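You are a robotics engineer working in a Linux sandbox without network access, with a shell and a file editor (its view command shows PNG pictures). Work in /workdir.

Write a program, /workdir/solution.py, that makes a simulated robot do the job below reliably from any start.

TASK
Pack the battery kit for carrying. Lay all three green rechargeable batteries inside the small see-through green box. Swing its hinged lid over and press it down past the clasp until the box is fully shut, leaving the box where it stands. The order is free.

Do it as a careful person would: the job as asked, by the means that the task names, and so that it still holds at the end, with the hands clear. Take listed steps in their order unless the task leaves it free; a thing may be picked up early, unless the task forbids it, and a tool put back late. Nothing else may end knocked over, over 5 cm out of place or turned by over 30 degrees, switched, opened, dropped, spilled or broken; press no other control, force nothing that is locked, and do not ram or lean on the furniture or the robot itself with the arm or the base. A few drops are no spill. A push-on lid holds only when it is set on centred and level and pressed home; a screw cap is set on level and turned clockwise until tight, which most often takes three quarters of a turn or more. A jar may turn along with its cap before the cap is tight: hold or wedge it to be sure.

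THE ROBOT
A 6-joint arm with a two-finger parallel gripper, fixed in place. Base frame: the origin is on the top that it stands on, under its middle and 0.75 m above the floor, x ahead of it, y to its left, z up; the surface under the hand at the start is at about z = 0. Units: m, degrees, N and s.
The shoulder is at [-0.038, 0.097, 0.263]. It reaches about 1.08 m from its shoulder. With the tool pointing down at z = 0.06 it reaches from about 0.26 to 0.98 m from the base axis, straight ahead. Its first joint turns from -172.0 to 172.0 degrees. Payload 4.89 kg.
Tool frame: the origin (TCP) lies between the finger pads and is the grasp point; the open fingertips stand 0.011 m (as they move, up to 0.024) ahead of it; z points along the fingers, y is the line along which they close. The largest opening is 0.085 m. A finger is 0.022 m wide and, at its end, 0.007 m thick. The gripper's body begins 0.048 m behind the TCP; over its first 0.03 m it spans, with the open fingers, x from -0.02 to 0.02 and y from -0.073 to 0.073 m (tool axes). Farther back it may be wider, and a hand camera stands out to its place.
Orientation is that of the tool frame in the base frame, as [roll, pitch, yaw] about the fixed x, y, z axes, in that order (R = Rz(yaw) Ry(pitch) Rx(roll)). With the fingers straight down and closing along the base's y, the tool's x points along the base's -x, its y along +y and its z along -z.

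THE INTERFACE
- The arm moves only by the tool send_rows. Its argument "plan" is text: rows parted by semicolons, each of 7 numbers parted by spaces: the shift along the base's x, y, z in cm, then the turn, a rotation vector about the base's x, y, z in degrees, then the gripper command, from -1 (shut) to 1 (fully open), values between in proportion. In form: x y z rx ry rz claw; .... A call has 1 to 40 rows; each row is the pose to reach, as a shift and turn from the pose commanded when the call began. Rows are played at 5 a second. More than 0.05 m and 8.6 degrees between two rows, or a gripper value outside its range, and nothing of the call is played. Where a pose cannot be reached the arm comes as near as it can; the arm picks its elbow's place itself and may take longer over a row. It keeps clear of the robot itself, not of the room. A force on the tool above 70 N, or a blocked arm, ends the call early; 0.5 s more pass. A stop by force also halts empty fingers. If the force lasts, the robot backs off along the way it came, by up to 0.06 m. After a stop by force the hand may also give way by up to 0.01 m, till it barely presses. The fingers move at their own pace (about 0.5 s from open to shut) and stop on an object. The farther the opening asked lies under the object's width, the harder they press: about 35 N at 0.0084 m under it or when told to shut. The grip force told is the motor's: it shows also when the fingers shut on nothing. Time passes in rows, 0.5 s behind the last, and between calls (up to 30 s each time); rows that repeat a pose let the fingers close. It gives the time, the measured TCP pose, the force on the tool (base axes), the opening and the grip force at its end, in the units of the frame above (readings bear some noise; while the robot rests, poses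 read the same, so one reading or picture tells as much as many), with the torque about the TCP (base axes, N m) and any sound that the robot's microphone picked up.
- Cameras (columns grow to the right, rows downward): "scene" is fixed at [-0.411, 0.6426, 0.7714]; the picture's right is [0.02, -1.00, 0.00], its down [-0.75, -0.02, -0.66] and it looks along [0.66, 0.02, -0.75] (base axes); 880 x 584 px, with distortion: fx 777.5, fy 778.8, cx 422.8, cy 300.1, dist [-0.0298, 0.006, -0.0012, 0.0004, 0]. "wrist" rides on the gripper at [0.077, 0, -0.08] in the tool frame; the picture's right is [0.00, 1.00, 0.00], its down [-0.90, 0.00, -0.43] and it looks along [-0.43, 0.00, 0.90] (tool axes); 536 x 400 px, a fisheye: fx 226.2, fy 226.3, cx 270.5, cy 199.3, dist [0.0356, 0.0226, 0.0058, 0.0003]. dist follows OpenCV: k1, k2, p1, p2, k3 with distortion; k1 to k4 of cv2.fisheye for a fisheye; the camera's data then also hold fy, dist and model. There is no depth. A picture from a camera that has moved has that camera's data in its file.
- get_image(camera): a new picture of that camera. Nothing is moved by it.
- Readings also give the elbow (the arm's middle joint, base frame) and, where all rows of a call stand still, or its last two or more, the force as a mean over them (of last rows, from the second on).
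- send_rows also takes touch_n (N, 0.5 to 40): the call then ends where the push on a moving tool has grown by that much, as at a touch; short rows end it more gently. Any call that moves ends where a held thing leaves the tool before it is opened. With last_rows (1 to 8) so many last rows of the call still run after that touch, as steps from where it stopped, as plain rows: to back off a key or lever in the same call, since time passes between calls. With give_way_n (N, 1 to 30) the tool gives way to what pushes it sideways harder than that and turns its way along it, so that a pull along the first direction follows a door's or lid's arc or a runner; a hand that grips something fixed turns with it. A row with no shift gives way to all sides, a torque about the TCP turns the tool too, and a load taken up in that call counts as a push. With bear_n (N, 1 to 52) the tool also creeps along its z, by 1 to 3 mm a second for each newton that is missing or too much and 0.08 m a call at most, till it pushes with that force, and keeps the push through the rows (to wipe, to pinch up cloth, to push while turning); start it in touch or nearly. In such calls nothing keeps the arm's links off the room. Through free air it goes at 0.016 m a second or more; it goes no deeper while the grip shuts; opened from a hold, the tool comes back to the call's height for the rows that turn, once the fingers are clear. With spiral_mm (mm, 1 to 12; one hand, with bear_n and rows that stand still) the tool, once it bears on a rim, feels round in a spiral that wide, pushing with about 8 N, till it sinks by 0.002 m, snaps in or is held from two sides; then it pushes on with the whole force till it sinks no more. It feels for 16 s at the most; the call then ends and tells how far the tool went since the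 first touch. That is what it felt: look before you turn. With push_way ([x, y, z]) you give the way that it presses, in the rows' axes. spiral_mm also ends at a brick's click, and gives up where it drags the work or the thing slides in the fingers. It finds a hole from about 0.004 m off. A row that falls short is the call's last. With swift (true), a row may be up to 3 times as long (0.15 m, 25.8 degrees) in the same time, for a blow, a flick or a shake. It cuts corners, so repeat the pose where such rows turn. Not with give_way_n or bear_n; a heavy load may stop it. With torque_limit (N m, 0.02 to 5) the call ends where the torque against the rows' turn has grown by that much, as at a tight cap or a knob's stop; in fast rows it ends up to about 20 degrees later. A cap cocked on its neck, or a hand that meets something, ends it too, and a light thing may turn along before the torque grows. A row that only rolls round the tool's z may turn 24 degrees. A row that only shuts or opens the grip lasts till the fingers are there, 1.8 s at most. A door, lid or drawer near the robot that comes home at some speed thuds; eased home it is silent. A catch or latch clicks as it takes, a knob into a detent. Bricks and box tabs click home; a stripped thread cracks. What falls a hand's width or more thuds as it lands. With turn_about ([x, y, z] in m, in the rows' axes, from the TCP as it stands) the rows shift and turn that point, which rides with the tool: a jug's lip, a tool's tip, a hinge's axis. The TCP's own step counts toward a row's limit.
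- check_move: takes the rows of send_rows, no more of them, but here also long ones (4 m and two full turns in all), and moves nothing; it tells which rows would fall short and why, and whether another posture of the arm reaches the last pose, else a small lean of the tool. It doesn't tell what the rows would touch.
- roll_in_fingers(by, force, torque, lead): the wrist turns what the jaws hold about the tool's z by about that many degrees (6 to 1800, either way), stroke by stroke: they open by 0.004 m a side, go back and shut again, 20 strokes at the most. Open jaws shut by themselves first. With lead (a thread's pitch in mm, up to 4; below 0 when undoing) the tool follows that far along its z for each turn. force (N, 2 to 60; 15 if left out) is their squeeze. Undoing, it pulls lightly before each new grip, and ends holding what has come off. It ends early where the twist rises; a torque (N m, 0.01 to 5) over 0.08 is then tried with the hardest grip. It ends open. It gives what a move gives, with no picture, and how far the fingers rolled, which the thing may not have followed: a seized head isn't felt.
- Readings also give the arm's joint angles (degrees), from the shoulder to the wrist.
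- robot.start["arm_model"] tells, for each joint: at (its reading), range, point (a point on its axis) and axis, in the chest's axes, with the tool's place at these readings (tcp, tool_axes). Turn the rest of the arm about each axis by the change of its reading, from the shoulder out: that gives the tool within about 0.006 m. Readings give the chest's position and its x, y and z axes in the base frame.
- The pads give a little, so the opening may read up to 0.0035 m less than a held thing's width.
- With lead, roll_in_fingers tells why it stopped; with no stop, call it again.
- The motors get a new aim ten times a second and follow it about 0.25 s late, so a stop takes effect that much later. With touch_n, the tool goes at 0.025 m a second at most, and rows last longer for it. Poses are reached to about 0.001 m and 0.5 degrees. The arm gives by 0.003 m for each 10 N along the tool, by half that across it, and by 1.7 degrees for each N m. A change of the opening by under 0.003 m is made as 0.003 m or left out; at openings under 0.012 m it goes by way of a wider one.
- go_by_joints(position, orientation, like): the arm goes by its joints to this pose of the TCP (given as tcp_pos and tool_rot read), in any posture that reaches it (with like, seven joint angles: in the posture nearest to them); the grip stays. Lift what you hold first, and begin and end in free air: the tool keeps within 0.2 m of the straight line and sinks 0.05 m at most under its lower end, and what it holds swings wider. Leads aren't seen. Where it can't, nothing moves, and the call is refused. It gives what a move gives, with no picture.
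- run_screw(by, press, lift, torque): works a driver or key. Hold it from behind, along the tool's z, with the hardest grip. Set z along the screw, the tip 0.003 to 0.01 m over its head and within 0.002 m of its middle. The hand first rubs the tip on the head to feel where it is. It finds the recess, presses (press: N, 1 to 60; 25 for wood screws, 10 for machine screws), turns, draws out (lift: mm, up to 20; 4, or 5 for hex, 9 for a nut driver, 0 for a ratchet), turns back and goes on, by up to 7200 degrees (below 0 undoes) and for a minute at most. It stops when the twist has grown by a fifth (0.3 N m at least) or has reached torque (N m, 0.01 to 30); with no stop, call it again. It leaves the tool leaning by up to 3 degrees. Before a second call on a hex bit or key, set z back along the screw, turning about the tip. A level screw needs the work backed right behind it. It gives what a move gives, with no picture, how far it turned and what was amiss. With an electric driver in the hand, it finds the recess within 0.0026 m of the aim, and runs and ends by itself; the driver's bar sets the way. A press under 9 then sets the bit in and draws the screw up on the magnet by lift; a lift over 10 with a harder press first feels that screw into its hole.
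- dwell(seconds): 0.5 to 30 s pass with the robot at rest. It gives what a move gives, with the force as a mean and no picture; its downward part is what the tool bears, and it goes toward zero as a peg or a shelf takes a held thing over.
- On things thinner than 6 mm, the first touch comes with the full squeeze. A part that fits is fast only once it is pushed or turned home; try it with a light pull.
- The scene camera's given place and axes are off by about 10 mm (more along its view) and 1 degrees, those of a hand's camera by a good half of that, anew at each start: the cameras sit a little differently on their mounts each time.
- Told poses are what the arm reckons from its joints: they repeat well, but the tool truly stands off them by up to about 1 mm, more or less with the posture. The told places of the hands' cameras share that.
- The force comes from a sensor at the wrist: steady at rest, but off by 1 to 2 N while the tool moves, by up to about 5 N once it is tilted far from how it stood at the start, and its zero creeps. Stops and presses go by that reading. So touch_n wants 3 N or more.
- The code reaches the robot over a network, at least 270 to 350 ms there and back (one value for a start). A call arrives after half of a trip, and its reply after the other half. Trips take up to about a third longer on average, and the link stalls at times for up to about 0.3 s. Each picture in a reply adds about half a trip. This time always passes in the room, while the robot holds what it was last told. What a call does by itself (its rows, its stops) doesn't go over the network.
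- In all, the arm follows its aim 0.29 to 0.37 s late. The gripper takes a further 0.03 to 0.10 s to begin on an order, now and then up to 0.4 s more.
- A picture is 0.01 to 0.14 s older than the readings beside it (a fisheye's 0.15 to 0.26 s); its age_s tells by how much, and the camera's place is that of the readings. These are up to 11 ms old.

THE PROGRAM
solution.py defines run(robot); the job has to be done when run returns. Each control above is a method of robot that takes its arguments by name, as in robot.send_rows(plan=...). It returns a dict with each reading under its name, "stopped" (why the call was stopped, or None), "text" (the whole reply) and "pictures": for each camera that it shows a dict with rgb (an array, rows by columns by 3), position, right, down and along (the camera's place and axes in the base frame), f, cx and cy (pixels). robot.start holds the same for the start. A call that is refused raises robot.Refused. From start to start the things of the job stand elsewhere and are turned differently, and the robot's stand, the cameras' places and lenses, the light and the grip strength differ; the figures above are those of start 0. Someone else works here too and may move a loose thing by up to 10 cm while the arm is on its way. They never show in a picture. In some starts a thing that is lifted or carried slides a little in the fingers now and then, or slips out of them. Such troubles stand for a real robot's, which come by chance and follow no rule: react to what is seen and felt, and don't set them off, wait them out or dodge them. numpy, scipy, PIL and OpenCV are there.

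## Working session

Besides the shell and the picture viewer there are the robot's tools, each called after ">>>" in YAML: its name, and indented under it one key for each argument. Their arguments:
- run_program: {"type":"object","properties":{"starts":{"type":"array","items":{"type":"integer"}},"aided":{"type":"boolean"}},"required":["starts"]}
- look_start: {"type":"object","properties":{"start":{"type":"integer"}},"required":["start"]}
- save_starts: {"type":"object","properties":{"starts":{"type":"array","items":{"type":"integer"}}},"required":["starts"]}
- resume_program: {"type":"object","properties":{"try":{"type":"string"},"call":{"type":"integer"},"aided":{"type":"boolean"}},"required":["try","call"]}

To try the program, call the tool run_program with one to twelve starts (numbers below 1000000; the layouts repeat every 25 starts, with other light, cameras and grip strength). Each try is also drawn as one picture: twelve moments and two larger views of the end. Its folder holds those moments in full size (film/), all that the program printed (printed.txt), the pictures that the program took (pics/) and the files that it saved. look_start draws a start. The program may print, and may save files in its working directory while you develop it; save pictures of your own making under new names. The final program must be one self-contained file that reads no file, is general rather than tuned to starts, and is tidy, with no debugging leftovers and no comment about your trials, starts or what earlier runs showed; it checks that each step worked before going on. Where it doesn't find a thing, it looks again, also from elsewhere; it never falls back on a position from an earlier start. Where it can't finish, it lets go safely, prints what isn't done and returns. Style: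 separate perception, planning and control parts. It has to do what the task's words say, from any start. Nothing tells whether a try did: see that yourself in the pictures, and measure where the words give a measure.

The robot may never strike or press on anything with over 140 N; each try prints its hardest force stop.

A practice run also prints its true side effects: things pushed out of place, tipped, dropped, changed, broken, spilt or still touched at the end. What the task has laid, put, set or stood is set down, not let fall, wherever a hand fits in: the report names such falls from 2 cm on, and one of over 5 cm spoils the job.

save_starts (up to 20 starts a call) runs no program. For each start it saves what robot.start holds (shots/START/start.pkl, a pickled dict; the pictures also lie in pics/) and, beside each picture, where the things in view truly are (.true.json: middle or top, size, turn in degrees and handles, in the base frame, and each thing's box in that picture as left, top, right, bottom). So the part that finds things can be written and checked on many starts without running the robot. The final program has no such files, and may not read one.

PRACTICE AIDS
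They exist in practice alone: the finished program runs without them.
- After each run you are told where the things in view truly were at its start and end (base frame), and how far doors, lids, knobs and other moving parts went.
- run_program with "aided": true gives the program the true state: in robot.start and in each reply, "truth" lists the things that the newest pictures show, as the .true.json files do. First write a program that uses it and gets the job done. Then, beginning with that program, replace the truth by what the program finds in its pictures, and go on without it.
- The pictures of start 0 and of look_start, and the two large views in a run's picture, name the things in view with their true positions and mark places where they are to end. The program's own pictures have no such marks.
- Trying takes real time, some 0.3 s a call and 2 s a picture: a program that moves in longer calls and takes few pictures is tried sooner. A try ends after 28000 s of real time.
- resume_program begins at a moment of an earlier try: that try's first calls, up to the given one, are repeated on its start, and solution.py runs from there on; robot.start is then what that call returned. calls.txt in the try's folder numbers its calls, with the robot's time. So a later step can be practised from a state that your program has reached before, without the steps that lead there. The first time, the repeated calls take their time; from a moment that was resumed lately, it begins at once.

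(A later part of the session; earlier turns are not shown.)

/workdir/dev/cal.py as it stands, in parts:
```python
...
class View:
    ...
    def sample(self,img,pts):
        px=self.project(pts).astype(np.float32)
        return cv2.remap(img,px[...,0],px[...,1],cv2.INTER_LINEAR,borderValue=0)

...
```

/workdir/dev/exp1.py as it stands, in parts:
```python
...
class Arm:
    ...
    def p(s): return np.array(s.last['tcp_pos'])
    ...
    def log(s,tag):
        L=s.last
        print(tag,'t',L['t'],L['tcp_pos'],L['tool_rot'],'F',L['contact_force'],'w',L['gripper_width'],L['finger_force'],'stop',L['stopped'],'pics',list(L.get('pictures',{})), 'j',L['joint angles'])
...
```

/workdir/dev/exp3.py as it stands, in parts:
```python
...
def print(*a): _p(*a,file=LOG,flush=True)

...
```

```bash
cd /workdir; echo $PYTHONPATH; python dev/cal2.py
```

```text
006_start1   2637/2747 [ 5.3  1.5 -3.2] [ 0.19  0.04 -0.47] | 800/810 0.9 dz0.6 | 276/277 0.4 dz-0.1 | 762/769 1.2 dz0.9 | 627/642 0.4 dz-0.5
006_start3   1330/1340 [-0.  -2.7  2.8] [-0.44 -0.28 -0.8 ] | 337/341 0.3 dz0.2 | 108/108 0.6 dz-0.9 | 325/330 0.6 dz-0.9 | 286/288 0.3 dz0.4
006_start5   1944/1959 [ 5.  -5.6  4.2] [0.39 0.15 0.04] | 558/561 0.2 dz0.2 | 187/187 0.6 dz-1.1 | 537/538 1.1 dz0.6 | 453/453 0.3 dz-0.4
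006_start7   2215/2368 [ 1.8 -2.3 -2. ] [-0.47  0.95 -0.78] | 661/680 0.4 dz0.5 | 229/229 0.8 dz-0.4 | 636/641 0.5 dz1.2 | 543/555 0.6 dz-1.5
007_start10  2617/2906 [ -6.2   2.6 -12.9] [0.07 0.95 0.51] | 796/851 0.7 dz0.3 | 282/283 0.5 dz-0.6 | 691/772 1.2 dz0.3 | 654/686 0.3 dz-0.1
007_start11  2551/2611 [-2.2  1.  -3.4] [-0.41  0.64 -0.05] | 809/821 0.3 dz0.0 | 277/280 0.3 dz-0.9 | 744/755 0.5 dz-0.3 | 602/616 0.4 dz0.4
007_start13  1199/1211 [-1.6 -4.2 -1.3] [-0.29  0.16 -0.03] | 292/298 0.2 dz-0.7 | 88/88 0.5 dz-0.6 | 282/285 0.3 dz-0.1 | 262/263 0.3 dz-0.3
007_start14  2211/2269 [-2.3 -1.1 -5.5] [-0.1   0.19  0.45] | 633/640 0.3 dz0.5 | 205/208 0.4 dz-0.4 | 595/601 0.6 dz0.6 | 488/501 0.3 dz-0.6
007_start16  2328/2406 [-1.1 -3.6  4.9] [ 0.36 -0.04  0.11] | 700/705 0.3 dz0.7 | 251/253 0.9 dz-0.6 | 665/675 0.4 dz0.9 | 574/583 0.2 dz-0.5
007_start2   1807/1842 [-0.5  3.  -5.4] [-0.45  0.78  0.48] | 482/491 0.5 dz-0.3 | 178/178 0.6 dz1.5 | 462/465 0.1 dz-0.1 | 411/413 0.2 dz-0.1
007_start20  2506/2535 [-1.2 -1.  -4.8] [ 0.   -0.08  0.09] | 688/694 0.4 dz-0.6 | 243/243 0.4 dz0.4 | 667/671 0.7 dz-0.8 | 602/602 0.3 dz0.4
007_start21  2328/2463 [0.1 2.1 6.4] [ 0.3  -0.04 -0.32] | 677/685 0.3 dz-0.8 | 226/227 0.4 dz0.3 | 637/644 0.3 dz0.1 | 531/547 0.4 dz0.5
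007_start22  1515/1550 [1.1 5.9 2.6] [-0.36 -0.51  0.12] | 395/403 0.2 dz0.5 | 129/129 0.6 dz0.2 | 399/412 0.6 dz0.4 | 372/375 0.3 dz0.1
007_start23  2039/2105 [-2.9  0.  -2.3] [-0.03  0.34  0.21] | 530/533 0.7 dz-0.4 | 145/145 0.4 dz-1.2 | 538/539 0.5 dz0.1 | 451/454 0.2 dz0.0
007_start6   1439/1464 [ 1.  -0.9 -1.6] [-0.1   0.1   0.07] | 372/379 0.4 dz-0.8 | 139/140 0.6 dz0.3 | 382/388 0.4 dz-0.0 | 362/363 0.5 dz0.5
007_start9   2230/2256 [-1.8 -2.  12. ] [ 0.32 -0.15  0.52] | 691/692 0.4 dz-0.3 | 245/245 0.6 dz-0.4 | 634/634 0.3 dz0.6 | 498/500 0.2 dz-0.4
```

```bash
cd /workdir; cat > dev/stat.py <<'EOF'
import pickle,glob,json,numpy as np,cv2
from cal import View
def feats(rgb):
    L=np.log(cv2.GaussianBlur(rgb.astype(np.float32),(0,0),0.7)+6)
    return np.dstack([L[...,1]-L[...,0],L[...,2]-L[...,1]])
ims=[]
for s in range(0,36,3):
    st=pickle.load(open(f'shots/{s}/start.pkl','rb')); p=st['pictures']['scene']; rgb=p['rgb']
    F=feats(rgb); T=json.load(open(f'shots/{s}/pics/000_scene.true.json'))['things']
    im=np.zeros((300,400,3),np.uint8)
    def put(f,col):
        x=((f[:,1]+2.4)*110).astype(int); y=((1.7-f[:,0])*110).astype(int); k=(x>=0)&(x<400)&(y>=0)&(y<300)
        im[y[k],x[k]]=col if not isinstance(col,np.ndarray) else col[k]
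    put(F.reshape(-1,2),np.clip(rgb.reshape(-1,3)[:,::-1].astype(int)*1.3+20,0,255).astype(np.uint8))
    for t in T:
        if t['name'] in('rechargeable battery',):
            l,u,r,b=t['box']; put(F[u:b,l:r].reshape(-1,2),(255,0,255))
    for v in (-2,-1,0): cv2.line(im,(int((v+2.4)*110),0),(int((v+2.4)*110),300),(60,60,60))
    for v in (0,1): cv2.line(im,(0,int((1.7-v)*110)),(400,int((1.7-v)*110)),(60,60,60))
    cv2.putText(im,str(s),(5,15),0,0.5,(0,255,255)); ims.append(im)
cv2.imwrite('out/a.png',np.vstack([np.hstack(ims[i:i+4]) for i in (0,4,8)]))
EOF
mv dev/stat.py dev/colstat.py; python dev/colstat.py
```

```text
(no output)
```

View /workdir/out/a.png

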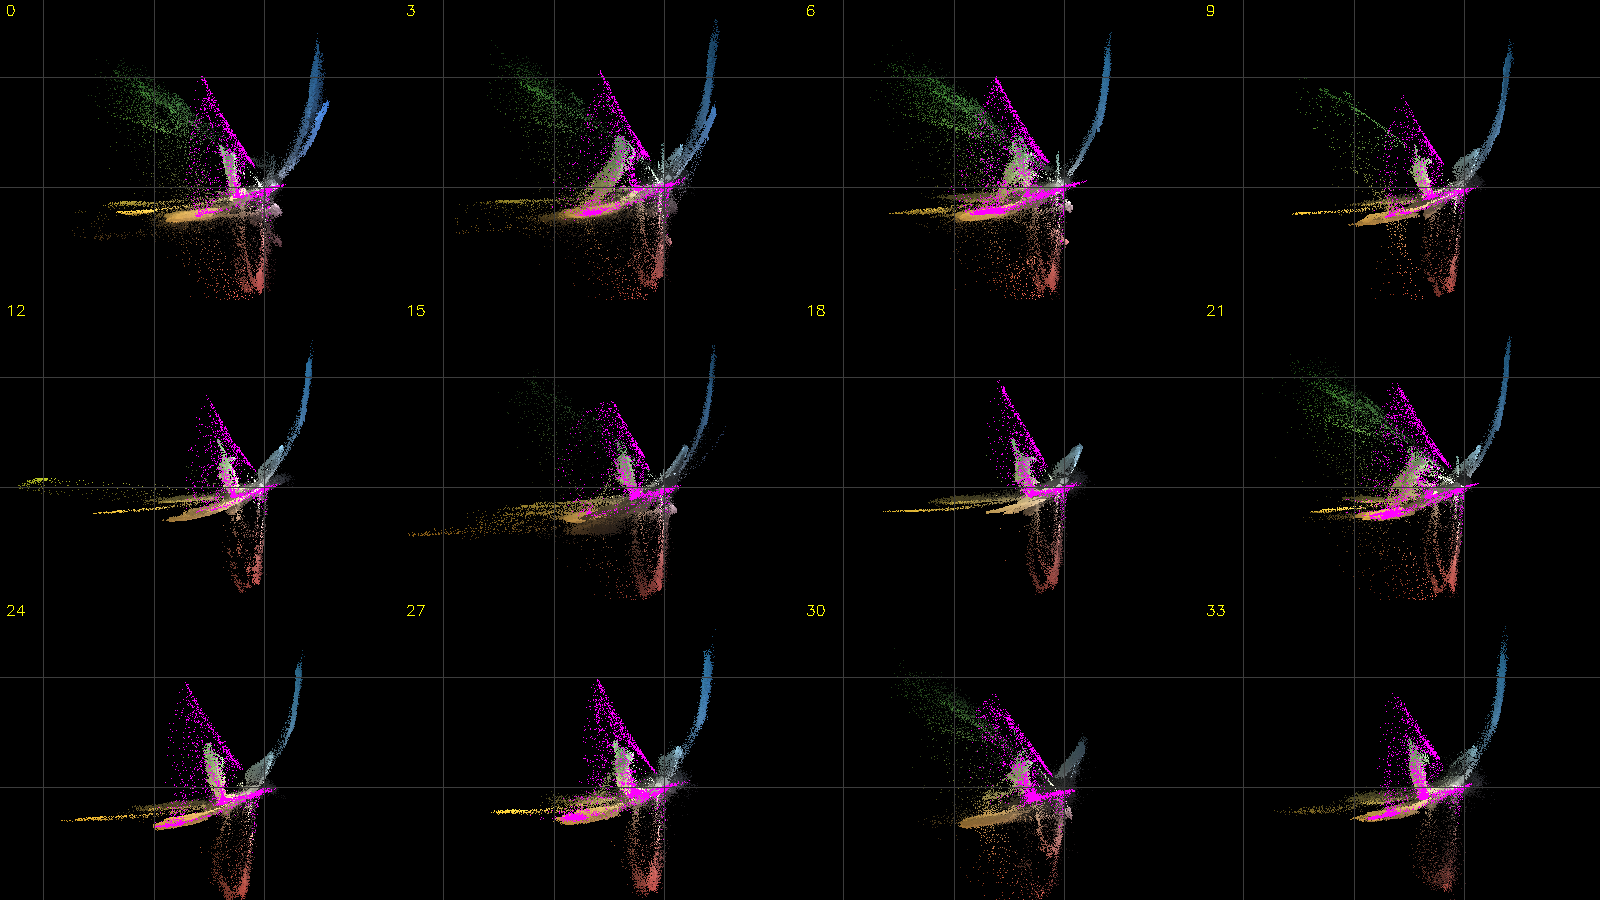

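```bash
cd /workdir; cat > dev/featv.py <<'EOF'
import pickle,sys,numpy as np,cv2
def feats(rgb):
    L=np.log(cv2.GaussianBlur(rgb.astype(np.float32),(0,0),0.7)+6)
    a,b=L[...,1]-L[...,0],L[...,2]-L[...,1]
    g=np.minimum.reduce([a-0.33*b,0.15-2.5*b,2*(b+1.25)])
    return g,a+b
rows=[]
for f in sys.argv[1:]:
    p=list(pickle.load(open(f,'rb'))['pictures'].values())[0]; rgb=p['rgb'][40:340,110:430]
    g,c=feats(rgb)
    G=lambda x:cv2.cvtColor(np.clip(x*255,0,255).astype(np.uint8),cv2.COLOR_GRAY2BGR)
    rows.append(np.vstack([np.clip(255*(rgb[:,:,::-1]/255.)**0.7,0,255).astype(np.uint8),G((g+0.1)/0.7),G((c+0.6)/1.0)]))
cv2.imwrite('out/a.png',np.hstack(rows))
EOF
python dev/featv.py runs/007_start2/03*.pkl runs/007_start2/15*.pkl runs/007_start6/03*.pkl runs/007_start13/*full*.pkl runs/007_start21/*full*.pkl
```

```text
(no output)
```

View /workdir/out/a.png

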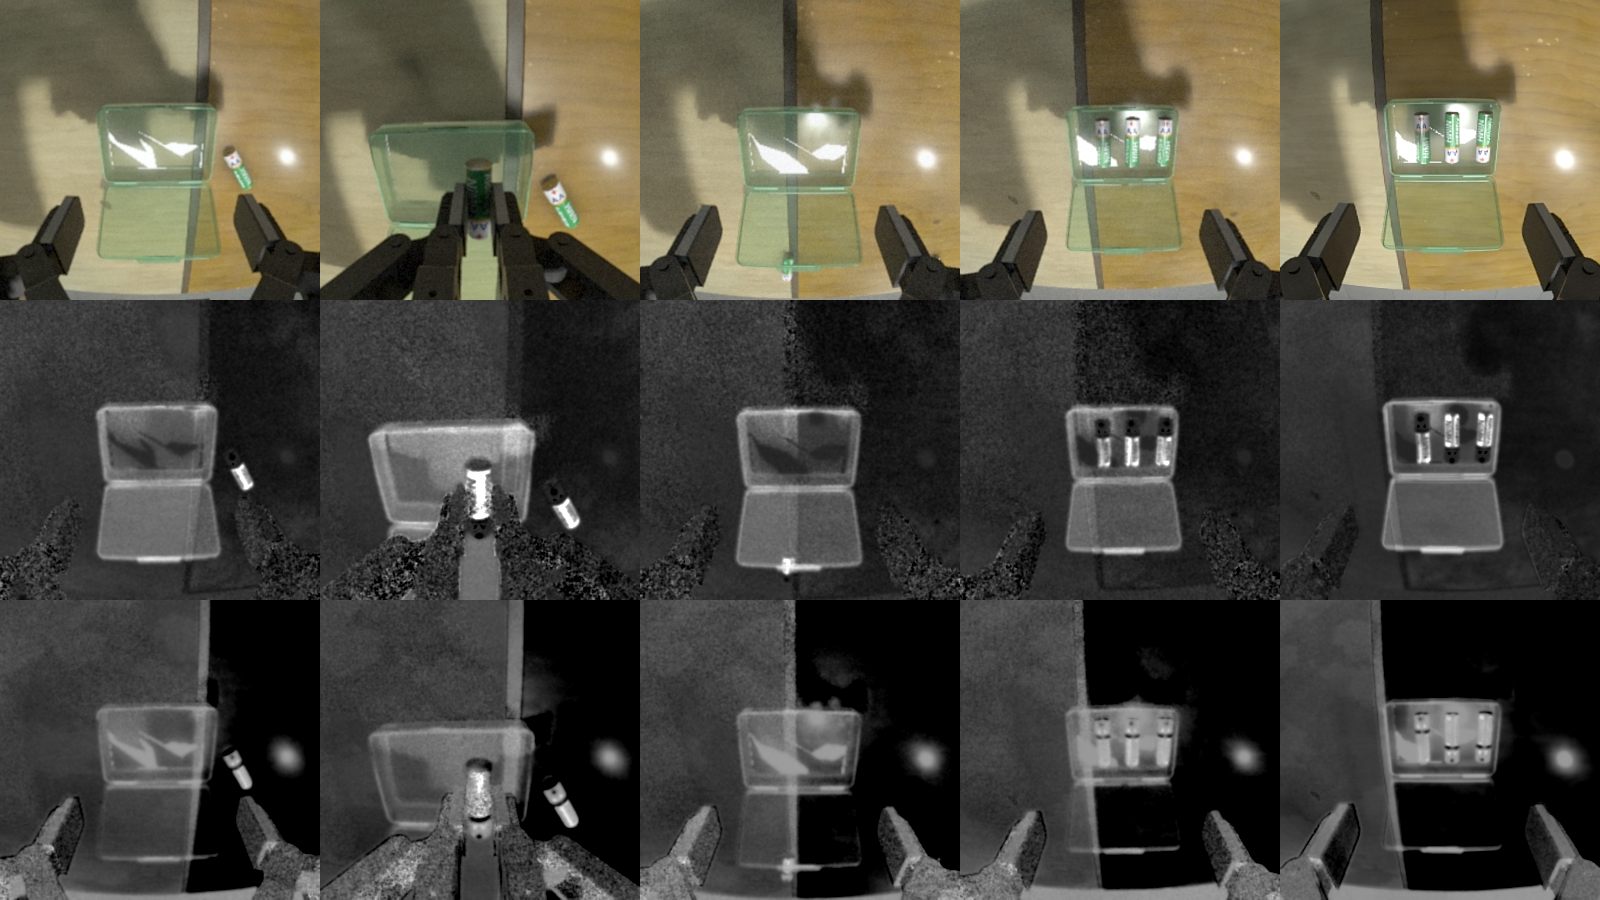

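```bash
cd /workdir; cat > dev/geo.py <<'EOF'
import pickle,glob,numpy as np,cv2
from cal import View
M=pickle.load(open('out/mounts.pkl','rb'))
def feats(rgb):
    L=np.log(cv2.GaussianBlur(rgb.astype(np.float32),(0,0),0.7)+6)
    a,b=L[...,1]-L[...,0],L[...,2]-L[...,1]
    return np.minimum.reduce([a-0.33*b,0.15-2.5*b,2*(b+1.25)]),a+b
S=np.arange(-35,35.1,0.25)/1000; W=np.arange(-14,14.1,0.25)/1000
acc=[];ims=[]
for run,m in M.items():
    for f in sorted(glob.glob(run+'/*bat7*.pkl')):
        d=pickle.load(open(f,'rb')); v=View(d['pictures']['wrist'],m); g,c=feats(v.rgb)
        b=min(d['known']['seen'],key=lambda b:np.linalg.norm(np.subtract(b['centre'],d['last']['tcp_pos'])))
        C=np.array([*b['centre'][:2],0.00725]); y=np.radians(b['yaw']); ax=np.array([np.cos(y),np.sin(y),0])
        e=v.position-C; e-=ax*(e@ax); e/=np.linalg.norm(e); l=np.cross(e,ax)
        s,w=np.meshgrid(S,W); h=np.sqrt(np.maximum(0.00725**2-w**2,0))
        P=C+s[...,None]*ax+w[...,None]*l+h[...,None]*e
        G=v.sample(g,P);Cc=v.sample(c,P); I=v.sample(v.rgb,P)
        flip=G[40:72,:140].mean()<G[40:72,140:].mean()
        if flip: G,Cc,I=G[::-1,::-1],Cc[::-1,::-1],I[::-1,::-1]
        acc.append((G,Cc)); ims.append(I[:,:,::-1])
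        pr=np.clip(G[40:72].mean(0),0,0.4); k=np.where(pr>0.27)[0]; lat=np.clip(G[:,60:150].mean(1),0,.4); j=np.where(lat>0.27)[0]
        print(run[9:],flip,S[k[0]]*1000,S[k[-1]]*1000,W[j[0]]*1000,W[j[-1]]*1000,end=' | ')
G=np.mean([a[0] for a in acc],0);C=np.mean([a[1] for a in acc],0)
print();print(np.c_[S*1000,G[40:72].mean(0),C[40:72].mean(0)][::6].round(2).T)
ims=ims[:40]
cv2.imwrite('out/a.png',np.clip(255*(np.vstack([np.hstack(ims[i:i+5]) for i in range(0,40,5)])/255.)**.7,0,255).astype(np.uint8))
EOF
python dev/geo.py; python - <<'EOF'
import pickle
s=pickle.load(open('/workdir/shots/0/start.pkl','rb')); print(s['arm_model']); print([k for k in s])
EOF
```

```text
start1 False -24.0 6.75 -7.0 6.75 | start1 False -23.0 7.75 -6.0 7.0 | start1 False -25.0 6.0 -6.5 6.5 | start3 False -22.75 8.0 -6.5 6.25 | start3 False -24.0 6.5 -5.25 6.75 | start3 False -23.0 7.75 -6.75 5.75 | start5 False -24.5 6.0 -2.5 7.25 | start5 False -25.75 6.25 -7.0 6.75 | start5 False -25.5 5.75 -6.25 6.0 | start7 False -23.5 7.25 -6.0 7.25 | start7 False -25.25 6.0 -5.75 7.5 | start7 False -24.25 6.75 -7.5 6.25 | start10 False -23.25 7.75 -5.5 8.0 | start10 False -25.75 5.25 -7.75 6.0 | start10 False -25.75 6.0 -7.0 7.25 | start11 False -24.75 7.0 -6.75 7.25 | start11 False -25.25 6.5 -6.25 7.5 | start13 False -24.0 7.5 -6.0 8.5 | start13 False -24.25 6.75 -6.25 7.25 | start13 False -24.5 6.5 -6.5 6.25 | start14 False -24.0 6.75 -7.5 5.75 | start14 False -25.5 5.75 -6.5 6.5 | start14 False -24.25 6.25 -3.0 7.25 | start16 False -24.25 5.25 -5.0 7.5 | start16 False -25.0 6.25 -5.75 8.0 | start16 False -23.25 7.5 -6.75 5.75 | start2 False -24.0 7.5 -7.75 6.75 | start2 False -24.25 6.25 -5.25 7.0 | start20 False -24.0 7.5 -7.75 7.5 | start20 False -25.25 6.75 -7.0 6.75 | start20 False -24.5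 6.75 -7.5 6.25 | start21 False -24.0 6.75 -6.25 6.75 | start21 False -24.75 7.0 -6.75 7.5 | start21 False -24.0 7.25 -6.25 6.0 | start22 False -24.75 6.5 -5.5 8.25 | start22 False -24.0 7.25 -5.25 8.25 | start22 False -24.25 6.75 -6.5 7.25 | start23 False -24.25 7.25 -5.75 7.5 | start23 False -24.0 7.5 -8.0 7.0 | start23 False -25.0 6.75 -7.75 6.75 | start6 False -24.5 7.0 -7.75 6.75 | start6 False -23.75 7.0 -5.75 7.5 | start6 False -24.5 7.0 -7.75 8.25 | start9 False -23.25 7.75 -7.75 5.5 | start9 False -24.0 7.0 -7.75 5.0 | start9 False -24.0 6.75 -6.75 6.25 | 
[[-3.50e+01 -3.35e+01 -3.20e+01 -3.05e+01 -2.90e+01 -2.75e+01 -2.60e+01
  -2.45e+01 -2.30e+01 -2.15e+01 -2.00e+01 -1.85e+01 -1.70e+01 -1.55e+01
  -1.40e+01 -1.25e+01 -1.10e+01 -9.50e+00 -8.00e+00 -6.50e+00 -5.00e+00
  -3.50e+00 -2.00e+00 -5.00e-01  1.00e+00  2.50e+00  4.00e+00  5.50e+00
   7.00e+00  8.50e+00  1.00e+01  1.15e+01  1.30e+01  1.45e+01  1.60e+01
   1.75e+01  1.90e+01  2.05e+01  2.20e+01  2.35e+01  2.50e+01  2.65e+01
   2.80e+01  2.95e+01  3.10e+01  3.25e+01  3.40e+01]
 [ 1.00e-02  1.00e-02  1.00e-02  1.00e-02  1.00e-02  2.00e-02  7.00e-02
   2.90e-01  6.90e-01  9.00e-01  8.30e-01  6.50e-01  6.20e-01  6.40e-01
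   6.10e-01  6.20e-01  6.00e-01  5.80e-01  6.30e-01  6.10e-01  5.70e-01
   5.70e-01  6.10e-01  6.50e-01  6.20e-01  7.40e-01  8.70e-01  7.30e-01
   2.70e-01 -3.00e-02 -5.00e-02 -1.20e-01 -1.50e-01 -9.00e-02 -2.00e-02
  -4.00e-02 -1.60e-01 -2.40e-01 -1.20e-01 -3.00e-02 -0.00e+00  0.00e+00
   0.00e+00  0.00e+00  0.00e+00  1.00e-02  1.00e-02]
 [-4.90e-01 -4.90e-01 -4.90e-01 -5.00e-01 -5.20e-01 -5.00e-01 -4.00e-01
  -1.70e-01  9.00e-02  2.30e-01  2.30e-01  1.70e-01  1.60e-01  1.70e-01
   1.60e-01  1.60e-01  1.60e-01  1.50e-01  1.60e-01  1.60e-01  1.50e-01
   1.50e-01  1.50e-01  1.70e-01  1.60e-01  1.90e-01  2.10e-01 -5.00e-02
  -5.30e-01 -4.70e-01 -1.00e-01  1.10e-01  1.40e-01  9.00e-02  2.00e-02
  -4.00e-02 -1.60e-01 -2.50e-01 -1.70e-01 -2.00e-01 -3.80e-01 -4.40e-01
  -4.80e-01 -5.10e-01 -5.10e-01 -5.10e-01 -5.10e-01]]
{'at': [45.52, -4.01, 0.0, 117.3, 113.22, 89.97, 45.5], 'range': [[-170.0, 170.0], [-95.0, 112.0], [0.0, 0.0], [2.0, 164.0], [-66.0, 273.0], [-170.0, 170.0], [-175.0, 175.0]], 'point': [[0.06, 0.0, 0.0], [-0.0385, 0.0967, 0.0], [-0.0385, 0.0967, 0.0], [0.0342, -0.0163, 0.424], [0.2864, 0.2406, 0.269], [0.1958, 0.3296, 0.269], [0.2657, 0.4009, 0.1689]], 'axis': [[0.0, 0.0, 1.0], [-0.7135, 0.7006, 0.0], [0.0, 0.0, 0.0], [-0.7135, 0.7006, 0.0], [0.7135, -0.7006, 0.0], [-0.7006, -0.7135, 0.0013], [-0.0013, -0.0005, -1.0]], 'slides': [False, False, False, False, False, False, False], 'tcp': [0.2656, 0.4008, 0.0268], 'tool_axes': [[-1.0, -0.0004, 0.0013], [-0.0004, 1.0, -0.0005], [-0.0013, -0.0005, -1.0]]}
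['stopped', 'text', 't', 'tcp_pos', 'tool_rot', 'contact_force', 'wrist_torque', 'gripper_width', 'finger_force', 'joint angles', 'elbow', 'chest position', 'chest axes', 'pictures', 'arm_model']
```

View /workdir/out/a.png

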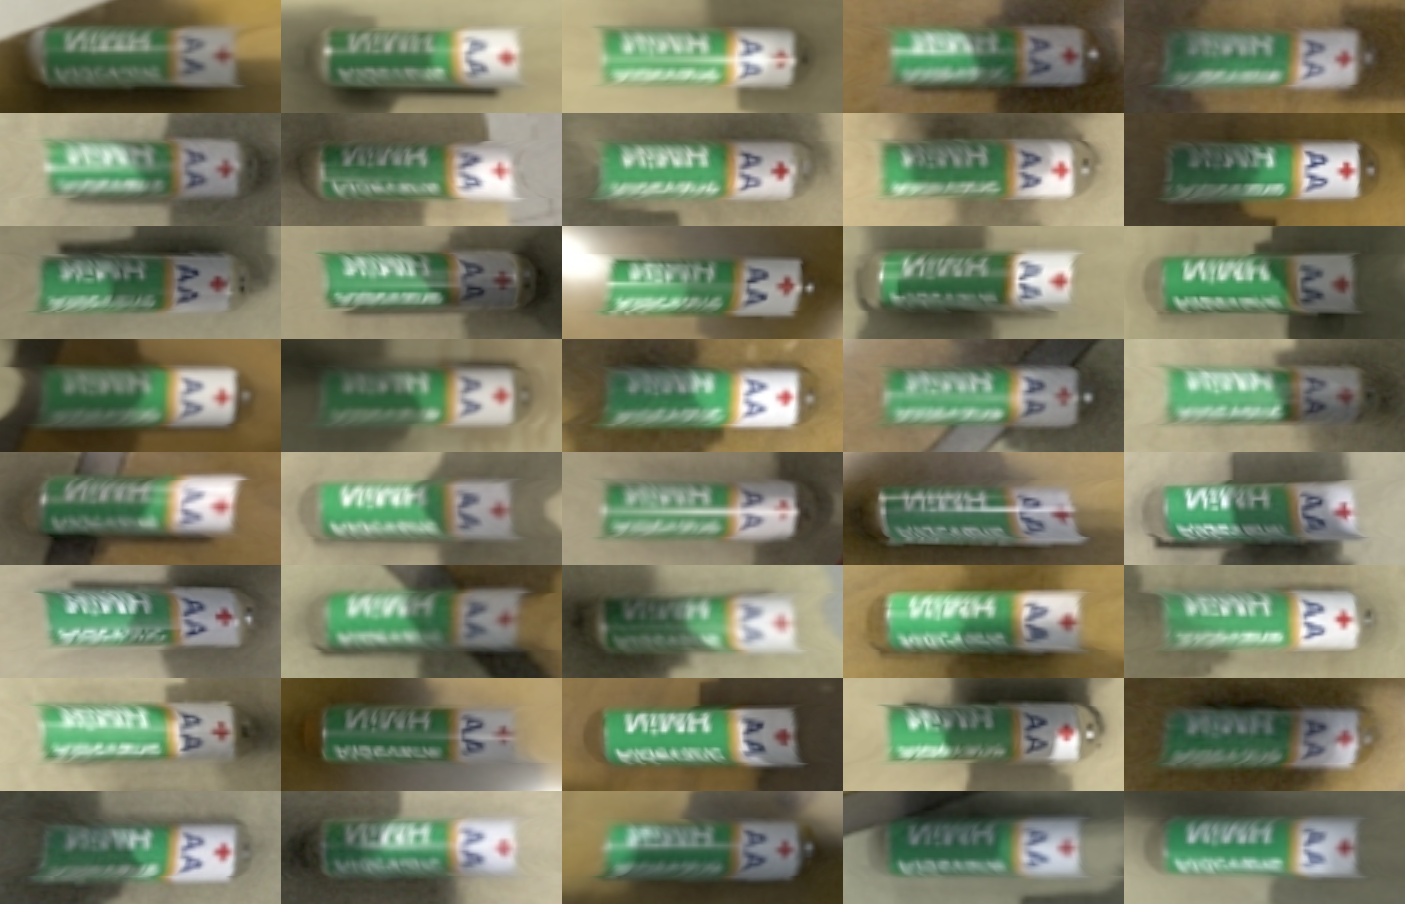

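```bash
cd /workdir; cat dev/near.py | head -40; python dev/near.py | cut -c1-220 | head -60
```

```text
import json,numpy as np,glob
from scipy.spatial import ConvexHull
def poly(t):
    if 'corners' in t: return np.array(t['corners'])[:,:2]
    if 'size' in t and 'centre' in t:
        a=np.radians(t['yaw']); x=np.array([np.cos(a),np.sin(a)]); y=np.array([-x[1],x[0]])
        return np.array([t['centre'][:2]+x*i*t['size'][0]/2+y*j*t['size'][1]/2 for i,j in((1,1),(1,-1),(-1,-1),(-1,1))])
def dense(p): return np.vstack([np.linspace(p[i],p[(i+1)%4],40) for i in range(4)])
for s in range(25):
    T=[]
    for k in (s,s+25):
        for f in glob.glob(f'shots/{k}/pics/*.true.json'): T+=json.load(open(f))['things']
    B={tuple(np.round(t['centre'],2)):t for t in T if t['name']=='rechargeable battery'}
    out=set()
    for b in B.values():
        for t in T:
            p=poly(t)
            if p is None or np.linalg.norm(np.subtract(t['centre'],b['centre']))<0.01: continue
            d=np.linalg.norm(dense(p)[:,None]-dense(poly(b))[None],axis=2).min()
            if d<0.09: out.add(f"{t['name'].split()[-1]} {d*100:.0f}")
    print(s,sorted(out))
0 ['battery 5']
1 ['tester 4']
2 ['box 1']
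3 ['battery 4', 'plant 6']
4 ['battery 3', 'battery 8', 'box 3', 'box 4', 'box 5']
5 ['battery 8', 'box 7', 'tester 8']
6 []
7 ['tester 5']
8 ['box 2', 'box 7']
9 ['box 8']
10 ['battery 9', 'box 2']
11 []
12 ['box 3']
13 ['box 6', 'box 8']
14 ['battery 6', 'tester 1']
15 ['battery 8', 'tester 6', 'tester 8']
16 ['battery 3']
17 []
18 []
19 ['box 8']
20 []
21 []
22 ['box 5']
23 []
24 []
```

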